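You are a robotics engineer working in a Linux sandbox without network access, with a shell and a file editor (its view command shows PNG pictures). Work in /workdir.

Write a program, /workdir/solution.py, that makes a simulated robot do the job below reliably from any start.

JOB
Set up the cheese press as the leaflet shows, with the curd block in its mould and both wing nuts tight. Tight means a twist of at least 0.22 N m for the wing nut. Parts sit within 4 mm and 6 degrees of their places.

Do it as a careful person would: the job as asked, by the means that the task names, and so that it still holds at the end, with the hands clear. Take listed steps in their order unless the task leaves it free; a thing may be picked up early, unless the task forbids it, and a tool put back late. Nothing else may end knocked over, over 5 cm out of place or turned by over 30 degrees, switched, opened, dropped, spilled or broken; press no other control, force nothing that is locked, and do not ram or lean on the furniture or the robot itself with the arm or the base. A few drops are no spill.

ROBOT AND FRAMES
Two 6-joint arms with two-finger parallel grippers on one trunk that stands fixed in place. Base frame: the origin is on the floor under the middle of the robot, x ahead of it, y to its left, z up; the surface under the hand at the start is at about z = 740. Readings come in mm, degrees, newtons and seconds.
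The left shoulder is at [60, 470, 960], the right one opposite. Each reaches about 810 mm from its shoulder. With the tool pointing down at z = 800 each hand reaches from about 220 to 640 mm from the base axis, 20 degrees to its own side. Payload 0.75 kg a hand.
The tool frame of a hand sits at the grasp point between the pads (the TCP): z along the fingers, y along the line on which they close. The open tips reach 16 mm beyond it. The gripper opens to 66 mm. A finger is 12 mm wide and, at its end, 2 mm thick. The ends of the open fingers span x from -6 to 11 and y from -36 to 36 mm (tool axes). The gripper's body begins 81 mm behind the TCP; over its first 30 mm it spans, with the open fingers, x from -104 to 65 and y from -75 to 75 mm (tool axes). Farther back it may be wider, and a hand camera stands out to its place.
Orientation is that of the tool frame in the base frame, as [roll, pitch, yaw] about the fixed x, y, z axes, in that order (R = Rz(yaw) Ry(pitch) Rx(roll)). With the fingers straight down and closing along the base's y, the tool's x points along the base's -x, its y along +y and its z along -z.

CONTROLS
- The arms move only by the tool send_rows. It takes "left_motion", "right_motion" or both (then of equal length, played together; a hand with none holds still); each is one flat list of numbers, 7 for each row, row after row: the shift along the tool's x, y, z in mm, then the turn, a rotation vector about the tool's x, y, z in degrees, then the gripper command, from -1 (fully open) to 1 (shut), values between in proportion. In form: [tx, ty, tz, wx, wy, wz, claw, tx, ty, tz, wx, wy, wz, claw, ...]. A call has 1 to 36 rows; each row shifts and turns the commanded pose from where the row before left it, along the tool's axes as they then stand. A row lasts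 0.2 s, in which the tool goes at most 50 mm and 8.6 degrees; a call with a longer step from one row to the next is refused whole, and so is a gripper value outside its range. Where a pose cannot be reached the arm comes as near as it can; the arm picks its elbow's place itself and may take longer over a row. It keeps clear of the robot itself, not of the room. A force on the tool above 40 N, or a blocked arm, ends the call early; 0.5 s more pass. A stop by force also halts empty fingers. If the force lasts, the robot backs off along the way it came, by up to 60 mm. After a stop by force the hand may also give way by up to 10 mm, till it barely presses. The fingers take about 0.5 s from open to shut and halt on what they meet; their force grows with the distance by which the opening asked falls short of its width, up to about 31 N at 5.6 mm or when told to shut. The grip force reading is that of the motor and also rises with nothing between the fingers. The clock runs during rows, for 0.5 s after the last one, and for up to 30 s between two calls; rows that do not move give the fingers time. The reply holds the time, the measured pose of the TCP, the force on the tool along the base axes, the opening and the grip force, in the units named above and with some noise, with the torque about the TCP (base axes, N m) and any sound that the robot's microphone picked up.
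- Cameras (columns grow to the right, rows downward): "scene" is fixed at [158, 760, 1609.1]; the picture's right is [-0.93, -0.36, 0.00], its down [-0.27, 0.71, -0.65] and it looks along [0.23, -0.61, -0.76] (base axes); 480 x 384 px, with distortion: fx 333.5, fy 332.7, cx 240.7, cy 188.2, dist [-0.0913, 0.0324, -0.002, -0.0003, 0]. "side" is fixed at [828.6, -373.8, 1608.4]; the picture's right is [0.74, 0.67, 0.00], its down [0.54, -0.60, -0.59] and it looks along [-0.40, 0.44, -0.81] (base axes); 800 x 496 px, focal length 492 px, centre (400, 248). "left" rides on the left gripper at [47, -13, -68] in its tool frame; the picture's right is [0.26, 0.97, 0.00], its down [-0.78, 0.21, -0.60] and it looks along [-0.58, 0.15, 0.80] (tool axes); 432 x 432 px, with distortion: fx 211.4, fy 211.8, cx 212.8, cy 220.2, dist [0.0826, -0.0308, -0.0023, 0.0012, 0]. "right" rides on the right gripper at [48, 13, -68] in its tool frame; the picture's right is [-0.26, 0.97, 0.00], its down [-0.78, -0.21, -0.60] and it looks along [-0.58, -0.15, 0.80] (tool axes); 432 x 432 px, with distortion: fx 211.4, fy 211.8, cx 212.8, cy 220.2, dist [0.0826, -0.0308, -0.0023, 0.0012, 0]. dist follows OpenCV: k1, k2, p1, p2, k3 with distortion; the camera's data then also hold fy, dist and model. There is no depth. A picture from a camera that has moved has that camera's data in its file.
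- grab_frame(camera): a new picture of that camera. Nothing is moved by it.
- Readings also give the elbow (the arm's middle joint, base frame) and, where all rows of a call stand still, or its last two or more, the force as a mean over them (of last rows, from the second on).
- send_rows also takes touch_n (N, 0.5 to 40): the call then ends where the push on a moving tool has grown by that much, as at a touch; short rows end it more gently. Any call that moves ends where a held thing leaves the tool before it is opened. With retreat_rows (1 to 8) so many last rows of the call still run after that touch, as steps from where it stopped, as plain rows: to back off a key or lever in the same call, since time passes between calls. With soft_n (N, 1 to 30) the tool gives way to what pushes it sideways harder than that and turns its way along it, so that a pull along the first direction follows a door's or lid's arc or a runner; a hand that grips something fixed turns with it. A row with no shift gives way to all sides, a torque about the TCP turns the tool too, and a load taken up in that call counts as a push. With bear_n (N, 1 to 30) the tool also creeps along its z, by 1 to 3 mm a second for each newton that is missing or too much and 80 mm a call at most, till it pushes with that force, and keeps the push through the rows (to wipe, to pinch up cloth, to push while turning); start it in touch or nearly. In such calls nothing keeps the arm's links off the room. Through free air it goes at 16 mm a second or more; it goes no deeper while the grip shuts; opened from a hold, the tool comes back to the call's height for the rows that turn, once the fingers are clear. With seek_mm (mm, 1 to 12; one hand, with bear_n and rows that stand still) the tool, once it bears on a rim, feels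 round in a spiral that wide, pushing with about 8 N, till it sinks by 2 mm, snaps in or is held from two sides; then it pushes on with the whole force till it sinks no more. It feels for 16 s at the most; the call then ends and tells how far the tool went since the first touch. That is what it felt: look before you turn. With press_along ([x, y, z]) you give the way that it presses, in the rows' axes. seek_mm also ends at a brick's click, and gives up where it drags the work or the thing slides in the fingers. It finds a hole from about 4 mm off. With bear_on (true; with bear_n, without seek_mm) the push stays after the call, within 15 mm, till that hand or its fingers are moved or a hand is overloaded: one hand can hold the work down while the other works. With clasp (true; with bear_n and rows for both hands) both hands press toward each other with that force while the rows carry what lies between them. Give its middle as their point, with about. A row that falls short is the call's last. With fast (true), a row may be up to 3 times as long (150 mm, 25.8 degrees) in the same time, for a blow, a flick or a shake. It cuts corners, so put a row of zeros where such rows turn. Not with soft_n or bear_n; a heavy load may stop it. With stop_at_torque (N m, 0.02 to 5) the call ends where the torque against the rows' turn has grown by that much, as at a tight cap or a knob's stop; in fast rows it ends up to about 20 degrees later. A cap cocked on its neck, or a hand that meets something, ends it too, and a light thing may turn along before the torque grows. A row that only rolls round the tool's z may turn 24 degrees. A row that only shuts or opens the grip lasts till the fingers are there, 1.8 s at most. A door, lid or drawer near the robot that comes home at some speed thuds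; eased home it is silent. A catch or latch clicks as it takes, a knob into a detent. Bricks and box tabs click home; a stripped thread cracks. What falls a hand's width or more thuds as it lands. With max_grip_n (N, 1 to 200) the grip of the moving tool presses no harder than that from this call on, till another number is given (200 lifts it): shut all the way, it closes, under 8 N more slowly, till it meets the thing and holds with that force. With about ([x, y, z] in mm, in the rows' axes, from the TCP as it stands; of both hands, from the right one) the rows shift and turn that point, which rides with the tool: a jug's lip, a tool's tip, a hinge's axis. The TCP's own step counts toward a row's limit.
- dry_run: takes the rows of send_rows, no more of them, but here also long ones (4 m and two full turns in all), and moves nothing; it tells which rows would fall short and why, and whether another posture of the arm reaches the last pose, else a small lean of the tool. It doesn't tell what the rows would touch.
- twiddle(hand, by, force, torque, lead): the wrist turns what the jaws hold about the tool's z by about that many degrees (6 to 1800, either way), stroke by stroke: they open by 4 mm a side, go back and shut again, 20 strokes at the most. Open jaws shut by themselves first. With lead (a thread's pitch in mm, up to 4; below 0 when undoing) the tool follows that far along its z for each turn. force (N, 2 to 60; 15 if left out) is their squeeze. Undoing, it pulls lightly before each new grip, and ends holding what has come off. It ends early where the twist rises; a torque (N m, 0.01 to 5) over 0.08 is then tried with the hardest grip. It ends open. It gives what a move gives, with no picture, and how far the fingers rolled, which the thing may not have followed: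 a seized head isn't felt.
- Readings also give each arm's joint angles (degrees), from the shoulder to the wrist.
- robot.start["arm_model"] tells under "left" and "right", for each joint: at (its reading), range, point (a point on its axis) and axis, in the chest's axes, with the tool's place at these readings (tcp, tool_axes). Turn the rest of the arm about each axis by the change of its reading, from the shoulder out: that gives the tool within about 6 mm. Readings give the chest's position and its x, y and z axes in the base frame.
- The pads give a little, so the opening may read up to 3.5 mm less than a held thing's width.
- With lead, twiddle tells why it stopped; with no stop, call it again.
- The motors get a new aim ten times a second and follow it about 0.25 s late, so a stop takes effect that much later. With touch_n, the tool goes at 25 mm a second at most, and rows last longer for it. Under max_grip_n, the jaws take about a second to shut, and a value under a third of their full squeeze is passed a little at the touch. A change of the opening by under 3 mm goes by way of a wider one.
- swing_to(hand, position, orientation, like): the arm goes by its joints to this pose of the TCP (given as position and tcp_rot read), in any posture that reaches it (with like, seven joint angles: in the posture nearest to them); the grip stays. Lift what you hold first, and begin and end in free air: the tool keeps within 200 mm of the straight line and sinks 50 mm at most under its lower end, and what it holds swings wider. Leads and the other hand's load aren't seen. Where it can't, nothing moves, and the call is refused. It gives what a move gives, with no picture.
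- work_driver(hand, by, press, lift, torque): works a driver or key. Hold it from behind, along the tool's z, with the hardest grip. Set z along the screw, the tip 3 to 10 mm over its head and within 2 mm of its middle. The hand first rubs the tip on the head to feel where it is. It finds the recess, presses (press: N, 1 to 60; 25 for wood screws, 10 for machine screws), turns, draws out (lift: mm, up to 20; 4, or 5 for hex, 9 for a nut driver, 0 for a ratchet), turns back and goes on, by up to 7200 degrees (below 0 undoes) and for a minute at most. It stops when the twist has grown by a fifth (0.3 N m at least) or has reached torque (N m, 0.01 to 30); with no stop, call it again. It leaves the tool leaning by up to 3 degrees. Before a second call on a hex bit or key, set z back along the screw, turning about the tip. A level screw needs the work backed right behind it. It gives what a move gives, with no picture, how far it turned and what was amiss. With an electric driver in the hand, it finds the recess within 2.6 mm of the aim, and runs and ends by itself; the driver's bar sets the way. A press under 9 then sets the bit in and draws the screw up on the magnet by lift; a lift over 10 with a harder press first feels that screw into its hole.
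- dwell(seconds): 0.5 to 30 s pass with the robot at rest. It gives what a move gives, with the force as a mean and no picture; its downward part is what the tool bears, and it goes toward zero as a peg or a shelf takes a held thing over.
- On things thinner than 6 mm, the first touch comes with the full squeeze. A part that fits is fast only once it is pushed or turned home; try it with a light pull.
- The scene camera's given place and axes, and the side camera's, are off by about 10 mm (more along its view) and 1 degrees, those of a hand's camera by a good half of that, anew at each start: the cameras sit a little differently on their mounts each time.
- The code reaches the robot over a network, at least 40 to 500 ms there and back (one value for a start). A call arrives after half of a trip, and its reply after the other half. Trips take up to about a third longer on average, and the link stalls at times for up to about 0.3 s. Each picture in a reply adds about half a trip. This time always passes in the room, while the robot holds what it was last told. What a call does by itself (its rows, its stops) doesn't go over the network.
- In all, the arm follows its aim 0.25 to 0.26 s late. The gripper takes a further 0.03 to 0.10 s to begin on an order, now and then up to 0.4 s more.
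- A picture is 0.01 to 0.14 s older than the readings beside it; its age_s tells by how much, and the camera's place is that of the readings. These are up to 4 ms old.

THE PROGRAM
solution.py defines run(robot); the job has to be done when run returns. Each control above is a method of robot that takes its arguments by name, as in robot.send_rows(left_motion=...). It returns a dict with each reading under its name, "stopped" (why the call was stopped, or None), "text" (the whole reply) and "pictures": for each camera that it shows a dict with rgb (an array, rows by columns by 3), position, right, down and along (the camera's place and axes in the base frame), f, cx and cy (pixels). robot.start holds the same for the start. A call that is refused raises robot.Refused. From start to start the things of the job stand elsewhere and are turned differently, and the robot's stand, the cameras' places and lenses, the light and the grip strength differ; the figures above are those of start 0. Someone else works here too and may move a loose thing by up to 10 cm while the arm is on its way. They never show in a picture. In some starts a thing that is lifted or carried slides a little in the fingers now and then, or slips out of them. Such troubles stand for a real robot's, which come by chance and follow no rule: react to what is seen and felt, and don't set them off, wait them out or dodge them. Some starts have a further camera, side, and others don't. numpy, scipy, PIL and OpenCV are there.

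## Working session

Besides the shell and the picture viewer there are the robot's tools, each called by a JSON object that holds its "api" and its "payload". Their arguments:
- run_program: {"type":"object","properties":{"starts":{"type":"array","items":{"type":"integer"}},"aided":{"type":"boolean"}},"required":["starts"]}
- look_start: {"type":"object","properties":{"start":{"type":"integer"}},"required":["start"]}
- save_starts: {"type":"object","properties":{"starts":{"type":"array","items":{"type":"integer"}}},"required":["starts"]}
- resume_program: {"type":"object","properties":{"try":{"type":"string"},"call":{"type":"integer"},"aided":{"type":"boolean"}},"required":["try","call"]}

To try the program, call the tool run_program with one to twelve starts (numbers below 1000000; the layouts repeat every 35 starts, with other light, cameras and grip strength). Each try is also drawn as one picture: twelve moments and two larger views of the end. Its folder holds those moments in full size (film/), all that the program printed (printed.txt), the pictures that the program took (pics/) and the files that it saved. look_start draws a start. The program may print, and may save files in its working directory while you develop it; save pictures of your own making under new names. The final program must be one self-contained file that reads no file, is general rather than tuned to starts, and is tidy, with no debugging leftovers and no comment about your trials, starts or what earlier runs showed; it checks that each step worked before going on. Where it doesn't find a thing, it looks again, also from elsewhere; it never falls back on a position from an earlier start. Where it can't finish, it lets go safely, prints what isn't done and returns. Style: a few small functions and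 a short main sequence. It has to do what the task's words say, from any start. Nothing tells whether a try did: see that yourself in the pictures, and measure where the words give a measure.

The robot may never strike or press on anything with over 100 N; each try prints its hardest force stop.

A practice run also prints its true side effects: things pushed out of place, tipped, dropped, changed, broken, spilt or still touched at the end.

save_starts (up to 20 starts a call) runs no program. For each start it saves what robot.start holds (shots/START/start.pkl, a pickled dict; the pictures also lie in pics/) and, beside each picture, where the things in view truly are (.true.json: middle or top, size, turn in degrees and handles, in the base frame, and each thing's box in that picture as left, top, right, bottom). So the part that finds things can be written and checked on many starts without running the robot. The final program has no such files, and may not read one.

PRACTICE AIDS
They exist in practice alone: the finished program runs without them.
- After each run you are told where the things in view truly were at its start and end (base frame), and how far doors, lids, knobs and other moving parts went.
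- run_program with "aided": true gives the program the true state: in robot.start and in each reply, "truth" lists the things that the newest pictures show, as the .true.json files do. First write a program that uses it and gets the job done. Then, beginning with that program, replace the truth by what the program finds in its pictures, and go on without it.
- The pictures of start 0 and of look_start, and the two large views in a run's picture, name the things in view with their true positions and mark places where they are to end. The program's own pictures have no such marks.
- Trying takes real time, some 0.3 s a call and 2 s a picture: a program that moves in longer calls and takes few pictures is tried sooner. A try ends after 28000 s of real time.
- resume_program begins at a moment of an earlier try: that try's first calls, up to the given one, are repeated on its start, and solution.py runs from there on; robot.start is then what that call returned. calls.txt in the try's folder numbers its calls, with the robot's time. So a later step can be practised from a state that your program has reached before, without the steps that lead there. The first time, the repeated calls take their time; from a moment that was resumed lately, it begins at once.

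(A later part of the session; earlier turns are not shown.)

```bash
cd /workdir; cat src/a_geometry.py src/b_shapes.py src/d_arm.py
```

```text
"""Sets up the cheese press: grid, mould, curd, press block, cross bar, sleeves and wing nuts."""
import math
from collections import namedtuple
from contextlib import suppress
from functools import lru_cache
from itertools import islice, permutations, product, takewhile

import cv2
import numpy as np
from numpy.linalg import inv, norm
from scipy.spatial import ConvexHull
from scipy.spatial.transform import Rotation

TABLE = 740.0


# ---------------------------------------------------------------- poses (4 x 4, mm and degrees)

def shift(x=0.0, y=0.0, z=0.0):
    pose = np.eye(4)
    pose[:3, 3] = x, y, z
    return pose


def turn(axis, angle):
    i, j = {"x": (1, 2), "y": (2, 0), "z": (0, 1)}[axis]
    pose = np.eye(4)
    pose[i, i] = pose[j, j] = math.cos(math.radians(angle))
    pose[j, i] = math.sin(math.radians(angle))
    pose[i, j] = -pose[j, i]
    return pose


def frame(position, axes):
    pose = shift(*position)
    pose[:3, :3] = axes
    return pose


def twist(step):
    """The pose given by a shift and a rotation vector."""
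    return frame(step[:3], cv2.Rodrigues(np.radians(step[3:]))[0])


def untwist(pose):
    return np.r_[pose[:3, 3], Rotation.from_matrix(pose[:3, :3]).as_rotvec(degrees=True)]


def apply(pose, points):
    return np.asarray(points) @ pose[:3, :3].T + pose[:3, 3]


def flat(x, y, yaw, z=TABLE):
    return shift(x, y, z) @ turn("z", yaw)


def upright(pose):
    return flat(*pose[:2, 3], heading(pose[:, 0]), pose[2, 3])


def heading(vector):
    return math.degrees(math.atan2(vector[1], vector[0]))


def tilt(axis):
    """Degrees between an axis and the vertical."""
    return math.degrees(math.atan2(norm(axis[:2]), axis[2]))


def line(start, end, pace=40.0):
    """Poses from `start` straight to `end`, at most `pace` mm apart."""
    change = untwist(inv(start) @ end)
    count = math.ceil(max(norm(change[:3]) / pace, norm(change[3:]) / 7, 0.01))
    return [start @ twist(change * (i + 1) / count) for i in range(count)]


def righting(tool, angle):
    """The turn by an angle that brings the fingers nearer to pointing down."""
    axis = np.cross(tool[:3, 2], (0, 0, -1))
    return twist(np.r_[0, 0, 0, axis * angle / (norm(axis) + 1e-9)])


def downward(lean=0.0):
    """Tool axes for fingers that point down, and by `lean` along x."""
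    return turn("y", 180 - lean)


# ---------------------------------------------------------------- shapes

def prism(outline, low, high):
    return np.array([(x, y, z) for x, y in outline for z in (low, high)], float)


def box(length, width, low, high, x=0.0, y=0.0):
    return prism([(x + a * length / 2, y + b * width / 2) for a in (1, -1) for b in (1, -1)], low, high)


def slab(profile, thickness):
    return np.array([(x, y, z) for x, z in profile for y in (thickness / 2, -thickness / 2)], float)


def ring(diameter, z, x=0.0, y=0.0, sides=16):
    angles = np.arange(sides) * 2 * np.pi / sides
    return np.c_[x + diameter / 2 * np.cos(angles), y + diameter / 2 * np.sin(angles), np.full(sides, z)]


def cylinder(diameter, low, high, x=0.0, sides=16):
    return prism(ring(diameter, 0, x, 0, sides)[:, :2], low, high)


def mirrored(solid, *signs):
    return [np.array(solid, float) * (a, b, 1) for a, b in signs]


class Shape:
    """Convex solids, sampled along their edges and along closed lines drawn on their tops."""

    def __init__(self, solids, lines=(), step=2.0):
        hulls = [ConvexHull(solid) for solid in solids]
        planes = [np.unique(hull.equations.round(6), axis=0) for hull in hulls]
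        self.planes = np.array([np.resize(p, (max(map(len, planes)), 4)) for p in planes])
        self.solids = solids
        self.corners = np.vstack(solids)
        self.radius, self.middle = norm(self.corners, axis=1).max(), np.array((0, 0, self.corners[:, 2].max() / 2))
        whole = ConvexHull(self.corners)
        self.faces, self.areas = whole.equations[:, :3], norm(np.cross(*np.diff(whole.points[whole.simplices], axis=1).transpose(1, 0, 2)), axis=1)
        edges = [(a, b, (0, 0, 1), (0, 0, -1)) for line in lines for a, b in zip(line, np.roll(line, 1, 0))]
        for hull in hulls:
            normals = hull.equations[:, :3]
            edges += [(*hull.points[np.intersect1d(face, hull.simplices[j])], normals[i], normals[j])
                      for i, face in enumerate(hull.simplices) for j in hull.neighbors[i]
                      if j > i and normals[i] @ normals[j] < 0.9999]
        samples = []
        for a, b, left, right in edges:
            count = max(1, round(norm(b - a) / step))
            samples += [(a + (b - a) * (i + 0.5) / count, (b - a) / norm(b - a), left, right) for i in range(count)]
        self.points, self.tangents, self.left, self.right = np.array(samples, float).transpose(1, 0, 2)
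        _, sparse = np.unique((self.points / 7).round(), axis=0, return_index=True)
        self.probes = np.r_[self.points[sparse], self.corners]

    def keep(self, chosen):
        self.points, self.tangents, self.left, self.right = (
            values[chosen] for values in (self.points, self.tangents, self.left, self.right))

    def heights(self, points):
        """How far each point lies outside each plane of each solid."""
        return self.planes[..., :3] @ np.transpose(points) + self.planes[..., 3:]

    def distances(self, points):
        return self.heights(points).max(1).min(0)

    def hides(self, points, eye, margin=-0.15):
        far, near = self.heights(points) - margin, self.heights([eye]) - margin
        crossing = far / np.where(far == near, 1e-9, far - near)
        entered, left = np.where(far > 0, crossing, 0).max(1), np.where(near > 0, crossing, 1).min(1)
        return (~((far > 0) & (near > 0)).any(1) & (entered < left)).any(0)

    def outline(self, eye):
        """Indices of the edge points that show from `eye`."""
        left, right = [((eye - self.points) * side).sum(1) > 0 for side in (self.left, self.right)]
        sharp = (self.left * self.right).sum(1) < 0.8
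        index = np.flatnonzero((left ^ right) | (left & right & sharp))
        return index[~self.hides(self.points[index], eye)]


ENDS, SIDES = ((1, 1), (-1, 1)), ((1, 1), (1, -1))
CORNERS = ((1, 1), (1, -1), (-1, 1), (-1, -1))
ROD, ROD_TOP = 88.0, 175.0
GUIDE = ((0, 33.5), (3.7, 33.5), (3.7, 51.8), (0.7, 56.8), (0, 56.8))
WING = ((8, 2.7), (20.6, 9.3), (23, 17.3), (19.9, 23.4), (12.4, 21.4), (8, 12.5))
SHAPES = {
    "base": Shape([box(247.6, 147.8, 3.6, 32), box(143.7, 103.3, 32, 34.3)]
                  + mirrored(cylinder(7.8, 32, ROD_TOP, ROD), *ENDS)
                  + mirrored(cylinder(14.7, 32, 38.8, ROD, 6), *ENDS)
                  + mirrored([(x, 34.4 - d, z) for d, z in GUIDE for x in (34, 57)], *CORNERS)
                  + mirrored([(57 - d, y, z) for d, z in GUIDE for y in (15.8, 34.4)], *CORNERS), step=3),
    "grid": Shape([box(104, 58, 0, 12)], [ring(4.8, 12, 13.4 * i, 17.1 * j, 6) for i in range(-3, 4) for j in (-1, 0, 1)]),
    "mould": Shape(mirrored(box(104, 3.3, 0, 50, 0, 27.35), *SIDES) + mirrored(box(3.3, 51.4, 0, 50, 50.35), *ENDS)),
    "curd": Shape([np.r_[box(90, 44, 0, 40), box(92, 44, 1, 39), box(90, 46, 1, 39)]]),
    "block": Shape([box(94, 48, 0, 12.6), box(62.6, 22.1, 12.6, 40)]),
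    "bar": Shape([box(220, 36, 0, 18)], [ring(10, 18, ROD), ring(10, 18, -ROD)]),
    "sleeve": Shape([cylinder(21.1, 0, 20, sides=24)], [ring(9.5, 20)], step=1.5),
    "nut": Shape([cylinder(18, 0, 11.4)] + mirrored(slab(WING, 4), *ENDS), [ring(8.4, 11.4)], step=1.5),
    "board": Shape([box(140, 90, 0, 12)], step=3),
    "leaflet": Shape([[(x, y + d, z) for x in (210, -210) for y, z in ((-96, 2), (39, 265)) for d in (0, 2)]], step=8),
}
FINGER = ((-0.8, 0, 14.5), (8.8, 0, 14.5), (-0.8, 2.5, 14.5), (8.8, 2.5, 14.5),
          (-34.6, 9.2, -81), (-34.6, 42, -81), (28.5, 42.4, -81), (20, 9.2, -81))


def fingers(width):
    return mirrored(np.add(FINGER, (0, width / 2 - 0.5, 0)), *SIDES)


@lru_cache(None)
def hand(width):
    """The fingers at an opening, with the gripper's rail, the wrist, the block on one side and the camera on the other."""
    knuckle = [(x, y + width / 2, -42) for x in (-27, 27) for y in (4, 22)]
    return Shape([np.r_[finger, wide] for finger, wide in zip(fingers(width), mirrored(knuckle, *SIDES))]
                 + [box(58, 150, -105, -76, -4), box(76, 70, -240, -105)]
                 + [slab(((-100, -90), (-108, -118), (-64, -137), (-35, -128), (-35, -110), (-72, -90)), 48),
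                    slab(((25, -80), (54, -69), (65, -82), (51, -94), (25, -90)), 50)], step=5)

# ---------------------------------------------------------------- the arms

OPEN, CRUISE = 66.0, 990.0
SAG, FRICTION = np.array([(0, -0.85, -0.55, 0, 0, 0), (0.15, 0.68, 0.4, 0.12, 0.15, 0.16)])
LOWEST, HIGHEST = np.array([[-120, -150, 9, -150, 11, -172], [120, -8, 150, 150, 122, 172]])


class Mishap(Exception):
    """Something went otherwise than planned. The step is tried again after a fresh look."""


class Stuck(Exception):
    """The job cannot go on."""


class Arm:
    """`joints` are as read and `offset` makes them true. The motors' `aim` leads them by `sag` and by friction."""

    def __init__(self, robot, side):
        self.robot, self.side, self.sign = robot, side, 1 if side == "left" else -1
        model = robot.start["arm_model"][side]
        chest = frame(robot.start["chest position"], np.transpose(robot.start["chest axes"]))
        points = apply(chest, [model["point"][1], model["point"][3], model["point"][5], model["tcp"]])
        self.shoulder, self.links = points[0], norm(np.diff(points, axis=0), axis=1)
        self.offset, self.way, self.sag = np.zeros(6), np.zeros(6), np.array(SAG)
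        self.opening, self.least_width, self.aligned = OPEN, -math.inf, False
        self.read(robot.start)
        self.aim = self.goal = self.joints
        picture = robot.start["pictures"][side]
        self.nominal = inv(self.pose) @ camera_pose(picture)
        self.mount = find_mount(picture, self.nominal, self.width)

    def forward(self, q):
        upper, fore, last = self.links
        return (shift(*self.shoulder) @ turn("z", q[0]) @ turn("y", q[1]) @ shift(upper) @ turn("y", q[2]) @ shift(fore)
                @ turn("x", q[3]) @ turn("y", q[4]) @ turn("x", q[5]) @ shift(last) @ turn("y", 90))

    def inverse(self, pose):
        upper, fore, last = self.links
        x, y, z = pose[:3, 3] - last * pose[:3, 2] - self.shoulder
        span = math.hypot(x, y, z)
        bend = math.acos(min((span ** 2 - upper ** 2 - fore ** 2) / (2 * upper * fore), 1))
        pitch = -math.asin(z / span) - math.atan2(fore * math.sin(bend), upper + fore * math.cos(bend))
        arm = np.degrees([math.atan2(y, x), pitch, bend])
        m = (turn("z", arm[0]) @ turn("y", arm[1] + arm[2])).T @ pose @ turn("y", -90)
        return np.r_[arm, np.degrees([math.atan2(m[1, 0], -m[2, 0]), math.acos(m[0, 0]), math.atan2(m[0, 1], m[0, 2])])]

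    def true_pose(self, joints):
        return self.forward(joints + self.offset)

    @property
    def pose(self):
        return self.true_pose(self.joints)

    @property
    def lag(self):
        return norm((self.true_pose(self.goal) - self.pose)[:3, 3])

    def solve(self, pose):
        return self.inverse(pose) - self.offset

    def slack(self, pose):
        """Degrees between the joints at this pose and the nearest limit. A nearly straight elbow is unsteady and counts less."""
        joints = self.solve(pose)
        return min(((joints - LOWEST) / (1, 1, 2, 1, 1, 1)).min(), (HIGHEST - joints).min())

    def bearing(self, spot):
        return heading(spot[:2] - self.shoulder[:2])

    def read(self, reply):
        self.stopped = bool(reply["stopped"]) or "out of reach" in reply["text"]
        self.width, self.posture = reply[self.side + "_grip_width"], reply[self.side + "_joint angles"]
        self.force, self.torque = reply[self.side + "_wrist_force"], reply[self.side + "_wrist_torque"]
        axes = Rotation.from_euler("xyz", reply[self.side + "_tcp_rot"], degrees=True).as_matrix()
        self.joints = self.inverse(frame(reply[self.side + "_position"], axes))

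    def steps(self, aim, count):
        poses = [self.forward(q) for q in np.linspace(self.aim, aim, count + 1)]
        return np.array([untwist(inv(a) @ b) for a, b in zip(poses, poses[1:])])

    def send(self, aims, pace=7.8, **options):
        """Plays the joint aims as rows. False if the robot stopped early."""
        rows = []
        for aim in aims:
            steps = self.steps(aim, 6)
            count = math.ceil(6 * max(norm(steps[:, :3], axis=1).max() / 44, norm(steps[:, 3:], axis=1).max() / pace, 0.01))
            rows += [[*step, 1 - 2 * self.opening / OPEN] for step in self.steps(aim, count).round(6).tolist()]
            self.aim = aim
        for i in range(0, len(rows), 36):
            self.read(self.robot.send_rows(**{self.side + "_motion": sum(rows[i:i + 36], [])}, **options))
            if self.stopped:
                self.aim, self.goal, self.way, self.aligned = self.joints, self.joints, np.zeros(6), False
            if self.width < self.least_width:
                self.least_width = -math.inf
                raise Mishap("the part has left the fingers")
            if self.stopped:
                return False
        return True

    def steer(self, goals, free=True, **options):
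        """Goes through joint goals, leading each joint against its friction. In free air it learns the sag."""
        aims = []
        for goal in goals:
            self.way = np.where(abs(goal - self.goal) > 0.02, np.sign(goal - self.goal), self.way)
            self.goal = goal
            aims.append(goal + self.sag + FRICTION * self.way)
        arrived = self.send(aims, **options)
        if free:
            self.sag = np.clip(self.sag + 0.4 * np.clip(self.goal - self.joints, -1, 1), -2.5, 2.5)
            if not arrived or self.lag > 18:
                self.aim, self.goal, self.aligned = self.joints + self.sag * arrived, self.joints, False
                raise Mishap("the arm was held up")
        return arrived

    def trace(self, poses, start):
        """Joint goals along the poses. A rolling joint stops at its end instead of going round the other way."""
        return np.clip(np.unwrap([start, *map(self.solve, poses)], period=360, axis=0), -173, 173)

    def follow(self, poses, free=True, **options):
        return self.steer(self.trace(poses, self.joints)[1:], free, **options)

    def move(self, pose, pace=40.0, free=True, **options):
        return self.follow(line(self.pose, pose, pace), free, **options)

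    def settle(self, pose, tolerance=0.5):
        """Comes down to the pose, then trims the waist and the wrist until the tool is plumb with it."""
        if self.pose[2, 3] > pose[2, 3] + 14:
            self.move(shift(z=10) @ pose, 10)
        self.sink(pose)
        self.trim(pose, tolerance)

    def trim(self, pose, tolerance):
        sag = self.sag.copy()
        for _ in range(7):
            error = (pose - self.pose)[:2, 3]
            if norm(error) < tolerance:
                return
            slopes = [(self.true_pose(self.joints + step) - self.pose)[:2, 3] for step in np.eye(6)[[0, 4]]]
            self.sag[[0, 4]] += np.clip(np.linalg.solve(np.transpose(slopes), error), -0.3, 0.3)
            self.steer([self.goal], free=False)
        if norm(error) > 2:
            self.sag = sag

    def roll(self, angle, **options):
        """Turns the last joint alone, and returns the angle that it made."""
        before, step = self.joints[5], np.eye(6)[5] * angle
        self.goal = self.goal + step
        self.send([self.aim + step], **options)
        return self.joints[5] - before

    def ease(self):
        """Stops pressing on whatever the tool has met."""
        if self.lag > 2.5:
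            self.move(shift(z=0.3) @ self.pose, free=False)

    def sink(self, pose):
        """Goes straight down to the pose or until something bears the tool. Returns the height that is left."""
        height = self.pose[2, 3] - pose[2, 3]
        while 1 < (left := self.pose[2, 3] - pose[2, 3]) < height + 7:
            steps = height - np.linspace(0, min(0.7 * left + 0.3, 6), 4)[1:]
            height = steps[-1]
            if not self.follow([shift(z=z) @ pose for z in steps], free=False):
                break
        return self.pose[2, 3] - pose[2, 3]

    def wriggle(self, pose):
        """Sinks to the pose. Where the tool catches, it circles under light pressure. True if it gets there."""
        for radius in (2.5, 4, 5.5, 3, 4.5):
            if (height := self.sink(pose)) < 5:
                return True
            self.follow([shift(*apply(turn("z", 40 * i), (radius * min(i / 4, 1, 5 - i / 4), 0, height - 4)) + pose[:3, 3])
                         @ turn("z", radius / 7 * math.sin(i * 0.47)) @ frame((0, 0, 0), pose[:3, :3]) for i in range(1, 21)], free=False)
        return self.sink(pose) < 5

    def lift(self, height, pace=20.0):
        self.move(self.above(self.pose, self.pose[2, 3] + height), pace)

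    def above(self, pose, height=CRUISE):
        """The pose raised to a height, and drawn in as far as the reach asks for."""
        pose = shift(z=max(height - pose[2, 3], 0)) @ pose
        inward = shift(*apply(turn("z", self.bearing(pose[:2, 3])), (-4, 0, 0)))
        for _ in range(60):
            joints = self.solve(pose)
            if joints[2] > LOWEST[2] + 6 and (joints < HIGHEST - 1)[[1, 4]].all():
                break
            pose = inward @ pose
        return pose

    def align(self):
        """Rows count from the robot's own command, which is unknown at first and after a stop. A swing sets it outright."""
        self.move(self.above(self.pose), free=False)
        pose = self.forward(self.aim)
        with suppress(self.robot.Refused):
            self.read(self.robot.swing_to(hand=self.side, position=pose[:3, 3].tolist(), like=self.posture,
                                          orientation=Rotation.from_matrix(pose[:3, :3]).as_euler("xyz", degrees=True).tolist()))
            self.aligned = True

    def travel(self, pose):
        """Up, across at cruising height, and down."""
        if not self.aligned:
            self.align()
        up = self.trace(line(self.pose, self.above(self.pose)), self.joints)
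        down = self.trace(line(pose, self.above(pose)), self.solve(pose))
        self.steer([*up[1:], *down[::-1]])

    def park(self):
        self.travel(flat(260, 480 * self.sign, 0, 1020) @ downward())

    def grip(self, opening, **options):
        self.opening = opening
        self.send([self.aim], **options)

    def look(self):
        picture = self.robot.grab_frame(camera=self.side)["pictures"][self.side]
        view = View(picture)
        view.pose = self.mount
        view.cover(Shape(fingers(self.width), step=50), np.eye(4))
        self.joints = self.inverse(camera_pose(picture) @ inv(self.nominal))
        view.arm, view.joints, view.pose = self, self.joints, self.pose @ self.mount
        return view
```

```bash
cd /workdir; cat src/f_plan.py src/e_hunt.py
```

```text
# ---------------------------------------------------------------- planning

STATION = flat(337, -47, 128)
BACK, PUSH = shift(z=-50), 75
LEANS = (*range(-100, 101, 10), 15, 45, -45)
Fit = namedtuple("Fit", "width height offset seat entry drop", defaults=[0])
FITS = {"grid": Fit(58, 11, 28, 35, 57, 10), "mould": Fit(58, 36, 28, 47, 57), "curd": Fit(46, 36, 20, 47, 97, 26),
        "block": Fit(22, 29, 14, 87, 97), "bar": Fit(36, 11, 0, 127, ROD_TOP),
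        "sleeve": Fit(21, 12, 0, 145, ROD_TOP), "nut": Fit(18, 11, 0, 165, ROD_TOP, 3)}
# Further grips, for parts that lie awkwardly: the cost, the width, where the pads are, and their turn about x and about z.
AWKWARD = {"grid": [(5, 59, (0, 0, 6), 12, 0), (7, 59, (0, 2, 1.5), 24, 0)],
           "mould": [(5, 3.3, (0, 27.35, 42), 0, 0), (5, 3.4, (50.35, 0, 42), 0, 90), (5, 3.4, (50.35, 0, 42), 0, -90)],
           "curd": [(7, 60, (0, -1, 21.5), 40, 0), (3, 40, (0, -20, 20), 90, 0)],
           "block": [(5, 48, (0, 0, 9), 0, 0), (3, 12.6, (0, -21, 6.3), 90, 0)],
           "bar": [(x * x / 500, 36.1, (x, 0, 11), 0, 0) for x in (30, -30, 55, -55, 80, -80)] + [(3, 18, (0, -15, 9), 90, 0)],
           "sleeve": [],
           "nut": [(4, 18, (0, 0, 11), 0, 25), (6, 46, (0, 0, 18), 0, 90), (6, 46, (0, 0, 14), 0, 90), (7, 4, (-18, 0, 17), 0, 0)]}
Carry = namedtuple("Carry", "cost arm source approach hold width opening goal", defaults=[None] * 7)
Tow = namedtuple("Tow", "cost arm tools track")


def symmetries(kind):
    return [turn("z", yaw) for yaw in range(0, 360, 30 if kind == "sleeve" else 180)]


@lru_cache(None)
def holds(kind):
    """Ways to hold a part, the plainest first: the cost, the width, and in the part's frame the tool before and after it shuts.

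    Meeting a part askew lends the arm more reach; the pads straighten a tall part, or a nut's wing."""
    fit, ways = FITS[kind], []
    plain = shift(z=fit.height)
    grips = [(0, fit.width, plain, plain), (3, fit.width + 0.1, *[shift(z=3) @ plain] * 2)]
    grips += [(5, fit.width, plain @ turn("x", angle), plain) for angle in (10, -10) if fit.height > 20]
    for (cost, width, (x, y, z), roll, yaw), side in product(AWKWARD[kind], (1, -1) if kind != "bar" else (1,)):
        place = shift(x, y * side, z) @ turn("x", roll * side) @ turn("z", yaw * side)
        grips += [(cost, width, place @ turn("z", angle), place) for angle in ((0, 30 * side) if width == 4 else (0,))]
    for (cost, width, before, after), lean in product(grips, LEANS):
        for offset in {*np.linspace(-fit.offset, fit.offset, 9 if width == fit.width else 5)}:
            tool = shift(offset) @ downward(lean) @ shift(-3, 0, -8)
            ways.append((cost + (lean / 35) ** 2 + (offset / 25) ** 2, width, before @ tool, after @ tool))
    return sorted(ways, key=lambda way: way[0])


def equivalents(part):
    """The poses in which a part fills the same space."""
    flips = [np.eye(4)] + [shift(z=part.shape.corners[:, 2].max()) @ turn("x", 180)] * (part.kind not in ("block", "nut"))
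    return [part.pose @ flip @ yaw for flip in flips for yaw in symmetries(part.kind)]


def landing(kind, hold):
    """The tool over the spot where it lets go. A part held from its side is left on its edge, so that it falls upright."""
    pose = righting(hold, max(tilt(-hold[:, 2]) - 50, 0.45 * abs(90 - tilt(hold[:, 1]))))
    tool = shift(z=-apply(pose, SHAPES[kind].corners)[:, 2].min()) @ pose @ hold
    return shift(z=max(-tip_height(tool), 0)) @ tool


def tip_height(tool, opening=0):
    return apply(tool, np.vstack(fingers(opening)))[:, 2].min()


def strain(arm, tools, opening, others):
    """The cost of having the hand at these poses: it grows near joint limits and obstacles, and is infinite beyond them."""
    slack, room = min(map(arm.slack, tools)), math.inf
    if slack < 1.5 or apply(tools[0], hand(opening).corners)[:, 2].min() < TABLE - 2:
        return math.inf
    for tool in tools:
        if (room := min(room, gap(hand(opening), tool, others + [PLATFORM]))) < 1:
            return math.inf
    return max(10 - slack, 0) ** 2 / 25 + max(12 - room, 0) ** 2 / 25 + 4 * max(3 - room, 0)


def pickups(arms, part, others):
    """The ways in which a hand can take the part, roughly the best first. Grips that have failed on it come later."""
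    ways = [(cost + (tilt(-(source @ hold)[:, 2]) / 35) ** 2 + 4 * part.failed.count(width), source, width, approach, hold)
            for (cost, width, approach, hold), source in product(holds(part.kind), equivalents(part)) if source[2] @ hold[:, 2] < -0.6]
    for (cost, source, width, approach, hold), arm in product(sorted(ways, key=lambda way: way[0]), arms):
        tool = source @ approach
        if arm.slack(tool) > 1.5 and gap(hand(width), tool, others) > -1:
            extra, opening = min((strain(arm, [tool, tool @ BACK], opening, others) + penalty, opening)
                                 for opening, penalty in {min(width + 12, OPEN): 1, min(width + 26, OPEN): 0}.items())
            if extra < math.inf and gap(hand(opening), tool, solids([part])) > 1:
                yield Carry(cost + extra, arm, source, approach, hold, width, opening)


def seat_on(base, kind, side):
    """Where a part belongs: in the middle of the base, or on the rod to the robot's left (side 1) or right (-1)."""
    return base @ shift((kind in ("sleeve", "nut")) * side * ROD * np.sign(base[1, 0]), 0, FITS[kind].seat)


def seating(arm, kind, hold, seat, others):
    """The cost of setting a part on its seat in this hold, and the way round in which it is least."""
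    fit, options = FITS[kind], [(math.inf, None)]
    if tilt(-hold[:, 2]) < (2 if kind == "nut" else 52):
        for goal in [seat @ yaw for yaw in symmetries("sleeve" if kind == "nut" else kind)]:
            tools = [shift(z=z) @ goal @ hold for z in (max(fit.drop, 5), fit.entry - fit.seat + 40)]
            cost = abs(arm.solve(tools[0])[5] + 130 * (kind == "nut")) / 150
            if cost < min(option[0] for option in options):
                options.append((cost + strain(arm, tools, loosened(kind), others), goal))
    return min(options, key=lambda option: option[0])


def plan_seating(arms, part, seat, others):
    """The best way to carry a part straight to its seat, or None."""
    best = Carry(math.inf)
    for pickup in pickups(arms, part, others):
        if pickup.cost > best.cost + 2 or part.upset:
            break
        cost, goal = seating(pickup.arm, part.kind, pickup.hold, seat, others)
        if pickup.cost + cost < best.cost and pickup.width == FITS[part.kind].width:
            best = pickup._replace(cost=pickup.cost + cost, goal=goal)
    return best if best.arm else None


def plan_taker(arms, part, base, side):
    """The arm that had best seat a part, and its hold."""
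    seat, ways = seat_on(base, part.kind, side), []
    for arm, (cost, *_, hold) in product(arms, holds(part.kind)):
        cost += norm(arm.shoulder[:2] - part.spot) / 25
        if cost < min((way.cost for way in ways), default=math.inf):
            ways.append(Carry(cost + seating(arm, part.kind, hold, seat, [(SHAPES["base"], base)])[0], arm, hold=hold))
    return min(ways, key=lambda way: way.cost)


def loosened(kind):
    return min(FITS[kind].width + 10, OPEN)


def plan_shift(arms, part, taker, others, taboo):
    """The best way to take a part to a free place that suits its taker, or None."""
    ways = sorted(islice(pickups(arms, part, others), 16), key=lambda way: way.cost)[:8]
    return plan_landing(ways, part, taker, others, taboo) if ways else None


def plan_landing(ways, part, taker, others, taboo):
    goals, shoulder = [], taker.arm.shoulder[:2]
    landings = [(way, landing(part.kind, way.hold)) for way in ways]
    for x, y, yaw in product(range(240, 601, 30), range(-520, 581, 30), (0, 45, -45, 90)):
        goal = flat(x, y, heading((x, y) - shoulder) + yaw)
        goals.append((max(abs(norm((x, y) - shoulder) - 400) - 80, 0) / 25 + norm((x, y) - part.spot) / 150 + abs(yaw) / 90, goal))
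    best = Carry(math.inf)
    for price, goal in sorted(goals, key=lambda pair: pair[0]):
        if price + ways[0].cost > best.cost:
            break
        places = [goal @ yaw for yaw in symmetries(part.kind)]
        options = [(way, place, place @ tool) for way, tool in landings for place in places if way.arm.slack(place @ tool) > 5]
        if not options or (room := gap(part.shape, goal, others + taboo + [PLATFORM])) < 20:
            continue
        price += max(50 - room, 0) / 10 + min(strain(taker.arm, [max((place @ taker.hold for place in places), key=taker.arm.slack)], 50, others), 15)
        for way, place, tool in options:
            cost = price + way.cost + abs(way.arm.solve(tool)[5]) / 200
            if cost < best.cost:
                cost += strain(way.arm, [tool, shift(z=50) @ tool], min(way.width + 12, OPEN), others)
                best = min(best, way._replace(cost=cost, goal=place), key=lambda way: way.cost)
    return best if best.arm else None


def plan_push(arms, part, others):
    """The arm, and the poses between which its shut fingertips slide a part to a handier place, from behind it or else from on top."""
    points, pushes = apply(part.pose, part.shape.points), []
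    for arm, swing in product(arms, range(0, 360, 30)):
        back = turn("z", arm.bearing(part.spot) + swing)
        slid = [shift(*-k * PUSH * back[:3, 0]) @ part.pose for k in (0.3, 1)]
        price = abs(norm(slid[1][:2, 3] - arm.shoulder[:2]) - 400) / 20 + np.random.random() * len(part.failed)
        price += sum(min(max(15 - gap(part.shape, pose, others + [PLATFORM]), 0), 40) for pose in slid) / 6
        x, y, z = apply(inv(back), points).T
        for aside, beyond, lean in product((0, 0.2, -0.2, 0.4, -0.4), (22, 10, -8), range(-20, 51, 10)):
            line_y = (y.min() + y.max()) / 2 + aside * np.ptp(y)
            spot = apply(back, (x[abs(y - line_y) < 4].max() + beyond, line_y, max(z.min(), TABLE) + 3))
            start, end = [flat(*(spot - k * PUSH * back[:3, 0])[:2], arm.bearing(spot), spot[2])
                          @ downward(lean - 12 * k * (lean > 20)) @ shift(-9, 0, -15) for k in (0, 1)]
            if beyond > 0 or part.kind != "mould":
                pushes.append((price + 6 * abs(aside) + abs(lean) / 15 + 3 * (beyond < 0) - beyond / 15, arm, start, end))
    best = math.inf, None, None, None
    for cost, arm, start, end in sorted(pushes, key=lambda push: push[0]):
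        if cost < best[0]:
            cost += strain(arm, [start, shift(z=60) @ start, end], 0, others)
            best = min(best, (cost, arm, start, end), key=lambda push: push[0])
    return best[1:]


def rods(pose):
    return apply(pose, [(ROD, 0, 0), (-ROD, 0, 0)])[:, :2]


def plan_tow(arms, front, rear, goal, swing):
    """Pulls the rod at `front` to the goal, straight or swinging round the other rod, which trails behind."""
    a, b = complex(*front - rear), complex(*goal - rear)
    spots = [rear + (z.real, z.imag) for z in (a * (b / a) ** k if swing else a + (b - a) * k for k in np.linspace(0, 1, 13))]
    track = []
    for spot in spots:
        rear = spot + (rear - spot) * 2 * ROD / norm(rear - spot)
        track.append(flat(*(spot + rear) / 2, heading(spot - rear)))
    for lean, arm in product((25, 30, 35, 40, 45), arms):
        tools = [flat(*spot, arm.bearing(spot), TABLE + 110) @ downward(lean) @ shift(-3) for spot in spots]
        if min(min(arm.slack(tool), arm.slack(shift(z=85) @ tool)) for tool in tools) > 8:
            return Tow(lean / 10 + norm(goal - front) / 100, arm, tools, track)
    return Tow(50, None, None, track)


def plan_tows(arms, base, others):
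    """The one or two pulls that bring the base to the station with the least in their way."""
    plans = []
    for (front, rear), (near, far) in product(permutations(rods(base.pose)), permutations(rods(STATION))):
        tows = [plan_tow(arms, front, rear, near, norm(rear - far) < 30)]
        held, trailed = rods(tows[0].track[-1])
        if norm(trailed - far) > 12:
            tows.append(plan_tow(arms, trailed, held, far, True))
        track = [(base.shape, pose) for tow in tows for pose in tow.track[2::2]]
        blocking = [part for part in others if gap(part.shape, part.pose, track) < 18]
        cost = sum(tow.cost for tow in tows) + sum(3 if part.kind in FITS else 30 for part in blocking)
        cost += 30 * (min(apply(pose, base.shape.corners)[:, 0].min() for _, pose in track) < 185)
        if tows[0].arm and norm(front - near) > 8:
            plans.append((cost, tows[0], track, [part for part in blocking if part.kind in FITS]))
    if not plans:
        raise Stuck("the base is out of reach")
    return min(plans, key=lambda plan: plan[0])[1:]

# ---------------------------------------------------------------- finding a part that may lie anyhow

PLATFORM = Shape([box(60, 1300, 0, 92, 145)], step=40), shift(z=TABLE)
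RODLESS = Shape([solid for solid in SHAPES["base"].solids if solid[:, 2].max() < ROD_TOP], step=9)


def clues(view, kind, others):
    """Per pixel: the doubled direction of edges that no known part accounts for, and whether the colour is the part's."""
    dx, dy = [cv2.Sobel(view.features, cv2.CV_32F, *order, scale=1 / 8) for order in ((1, 0), (0, 1))]
    colour = view.mask(kind)
    fresh = cv2.dilate(colour, np.ones((5, 5))) & (cv2.dilate(view.blind, np.ones((5, 5))) == 0)
    for shape, pose in others:
        for pixel in view.outline(shape, pose, [other for other in others if other[1] is not pose])[1].round().astype(int):
            cv2.circle(fresh, pixel.tolist(), 2, 0, -1)
        if shape in (SHAPES["leaflet"], PLATFORM[0]):
            fresh[cv2.dilate(view.silhouette(shape, pose), np.ones((7, 7))) > 0] = 0
    weight = fresh / ((dx ** 2 + dy ** 2).sum(2) + 0.05 ** 2)
    return np.dstack([(dx ** 2 - dy ** 2).sum(2) * weight, 2 * (dx * dy).sum(2) * weight, (colour - 0.5) * (1 - view.blind) / 4]).astype(np.float32)


def rate(shape, poses, maps):
    """How well the shape's outline follows the clues of all views, for each of many poses."""
    index = np.linspace(0, len(shape.points) - 1, 70).astype(int)
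    points, tangents, left, right = [values[index] @ poses[:, :3, :3].transpose(0, 2, 1)
                                     for values in (shape.points, shape.tangents, shape.left, shape.right)]
    points, total = points + poses[:, None, :3, 3], 0
    for view, clue in maps.items():
        facing = sum(((view.pose[:3, 3] - points) * side).sum(2) > 0 for side in (left, right))
        pixels = view.project(points)
        u, v = (view.project(points + tangents) - pixels).transpose(2, 0, 1)
        cos, sin, _ = sample(clue, pixels).transpose(2, 0, 1)
        edge = ((v * v - u * u) * cos - 2 * u * v * sin) / (u * u + v * v + 1e-9)
        colour = sample(clue, view.project(points - 1.5 * (left + right)))[..., 2]
        weights = np.array((0, 1, 0.4))[facing] * np.hypot(u, v)
        total += (weights * (edge + colour)).sum(1) / (weights.sum(1) + 1e-9)
    return total / len(maps)


def overlaps(shape, poses, others):
    """How deep the shape reaches into the others, for each of many poses."""
    probes, depths = shape.probes[np.linspace(0, len(shape.probes) - 1, 30).astype(int)], np.zeros(len(poses))
    for other, place in others:
        near = other.distances(apply(inv(place), poses[:, :3, 3])) < shape.radius
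        local = inv(place) @ poses[near]
        points = probes @ local[:, :3, :3].transpose(0, 2, 1) + local[:, None, :3, 3]
        depths[near] = np.maximum(depths[near], -other.distances(points.reshape(-1, 3)).reshape(-1, 30).min(1))
    return depths


def bottoms(shape, poses):
    """How far above the table the shape ends."""
    return (poses[..., 2, :3] @ shape.corners.T).min(-1) + poses[..., 2, 3] - TABLE


def nudged(shape, poses, steps):
    """The poses, shifted and turned about the shape's middle by steps in the base's axes."""
    poses, middles = poses.copy(), poses[:, :3] @ (*shape.middle, 1)
    poses[:, :3, :3] = Rotation.from_rotvec(steps[:, 3:], degrees=True).as_matrix() @ poses[:, :3, :3]
    poses[:, :3, 3] = middles + steps[:, :3] - poses[:, :3, :3] @ shape.middle
    return poses


def rested(shape, pose):
    """The pose tipped onto its lowest face, and set on the table if that is near."""
    down = min(shape.faces @ pose[:3, :3].T, key=lambda normal: normal[2])
    pose = nudged(shape, pose[None], np.r_[0, 0, 0, np.cross(down, (0, 0, -1)) * tilt(-down) / (norm(down[:2]) + 1e-9)][None])[0]
    return shift(z=-bottoms(shape, pose) * (bottoms(shape, pose) < 10)) @ pose


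def draw_lots(weights, count):
    return np.random.choice(weights.size, count, p=weights.ravel() / weights.sum(dtype=float))


def strew(shape, maps, others, raised):
    """Poses on one of the shape's faces, thickest where the views agree on clues: on the table, or raised near other things."""
    heat = {view: cv2.GaussianBlur(norm(clue[..., :2], axis=2), (0, 0), 2 + shape.radius / 8) * (clue[..., 2] > 0) + 1e-9 for view, clue in maps.items()}
    attitudes = np.array([turn("y", -tilt(-down)) @ turn("z", -heading(-down)) @ shift(*-shape.middle) for down in shape.faces])
    count = 18000 // len(maps) * len(maps)
    poses = nudged(shape, attitudes[draw_lots(shape.areas, count)], np.random.random((count, 1)) * (0, 0, 0, 0, 0, 360))
    z = raised * np.random.choice((30, 70, 170), count) * np.random.random(count) - bottoms(shape, poses)
    spots = np.vstack([view.ground(np.c_[np.unravel_index(draw_lots(heat[view], len(heights)), heat[view].shape)[::-1]], heights)
                       for view, heights in zip(maps, z.reshape(len(maps), -1, 1))])
    poses[:, :3, 3] += np.c_[spots[:, :2], z]
    room = np.min([other.distances(apply(inv(place), spots)) for other, place in others], axis=0)
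    possible = (spots[:, 0] > 150) & (spots[:, 0] < 860) & (abs(spots[:, 1]) < 650) & (room < shape.radius / 2 + 10 if raised else room > 3)
    votes = sum(np.sqrt(sample(heat[view], view.project(spots[None]))[0]) for view in maps) ** 3
    return poses[np.unique(draw_lots(votes * (possible + 1e-9), 8000))]


def jumble(shape, seats):
    """Poses of a part that has fallen on or into its seat."""
    poses = np.repeat(seats, 4000 // len(seats), axis=0)
    steps = np.random.normal(size=(len(poses), 6)) * (5, 10, 0, 50, 10, 6) * np.random.random((len(poses), 1)) ** 0.5
    steps[:, 2] = np.random.uniform(-3, 42, len(poses))
    return nudged(shape, poses, (steps.reshape(-1, 2, 3) @ seats[0][:3, :3].T).reshape(-1, 6))


def softened(maps, mm):
    sigmas = [mm * view.focal[0] / max(view.pose[2, 3] - TABLE - 20, 100) for view in maps]
    return {view: cv2.GaussianBlur(clue, (0, 0), sigma) * np.float32((sigma, sigma, 1)) for (view, clue), sigma in zip(maps.items(), sigmas)}


def distinct(shape, poses):
    kept = []
    for pose in poses:
        if all(shape.distances(apply(inv(other) @ pose, shape.corners)).max() > 4 for other in kept):
            kept.append(pose)
    return kept


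def climb(shape, poses, maps, others, free):
    """Lets the best poses wander towards ever sharper clues, along the table or freely, and returns a few distinct ones."""
    for count, rounds, grain in ((800, 0, 1), (120, 0, 1), (60, 10, 1), (30, 15, 0.7), (20, 20, 0.5), (20, 20, 0.3)):
        mm = max(grain * (2.5 + shape.radius / 20), 1.5)
        trials, scores, soft = poses, np.full(len(poses), -np.inf), softened(maps, mm)
        sizes = mm * np.repeat((0.6, 40 / shape.corners[:, 1:].max()), 3) * (1, 1, free, free, free, 1)
        for _ in range(rounds + 1):
            rated = rate(shape, trials, soft) - 0.03 * np.maximum(overlaps(shape, trials, others if count < 800 else []) - 2, 0)
            poses[rated > scores], scores = trials[rated > scores], np.maximum(rated, scores)
            trials = nudged(shape, poses, np.random.normal(size=(len(poses), 6)) * sizes)
            trials[:, 2, 3] -= np.minimum(bottoms(shape, trials), 0)
        poses = poses[np.argsort(-scores)[:count]]
    return distinct(shape, poses)[:3]


def examine(views, kind, pose, others, lying):
    """Fits a pose to all views in turn, and scores it by edges and colour."""
    shape = SHAPES[kind]
    for spans, view in product(((4, 3), (3, 2), (2,)), views):
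        pose = view.fit(shape, rested(shape, pose) if lying else pose, (2, 2, 2, 3, 3, 3), others, spans=spans).pose
    pose = rested(shape, pose) if lying else pose
    seen = {view: view.fit(shape, pose, np.full(6, 0.7), others, spans=(3, 2)) for view in views}
    score = sum(found.quality * found.share * max(view.agreement(kind, found.pose, others), 0) ** 0.5 for view, found in seen.items())
    return score / (sum(found.share for found in seen.values()) + 0.6), pose


def hunt(views, part, known, seats, hints):
    """Scores and poses for a part in any attitude, the best first. They count for less where it would not stay."""
    shape, others, found = part.shape, solids(known) + [PLATFORM], []
    firm = [(RODLESS if other is SHAPES["base"] else other, pose) for other, pose in others]
    alike = solids(other for other in known if other.kind in ("leaflet", part.kind))
    maps = {view: clues(view, part.kind, others) for view in views}
    free = [*hints, *climb(shape, strew(shape, maps, others, True), maps, firm, True), *climb(shape, jumble(shape, seats), maps, firm, True)]
    level = [*seats, *climb(shape, strew(shape, maps, others, False), maps, firm, False), *(rested(shape, pose) for pose in free)]
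    for lying, poses in ((True, level), (False, free)):
        for score, pose in (examine(views, part.kind, pose, others, lying) for pose in distinct(shape, poses)):
            hovering = 0 if lying and bottoms(shape, pose) < 1 else min(gap(shape, pose, others), 12)
            flaws = np.array((-gap(shape, pose, firm), -bottoms(shape, pose), hovering, 18 - gap(shape, pose, alike)))
            score += 0.3 * rate(shape, pose[None], softened(maps, 2))[0] - 0.06 * (not lying) - 0.03 * np.maximum(flaws - 3, 0).sum()
            found.append((score - behind_leaflet(pose, known), pose))
    return sorted(found, key=lambda pair: -pair[0])
```

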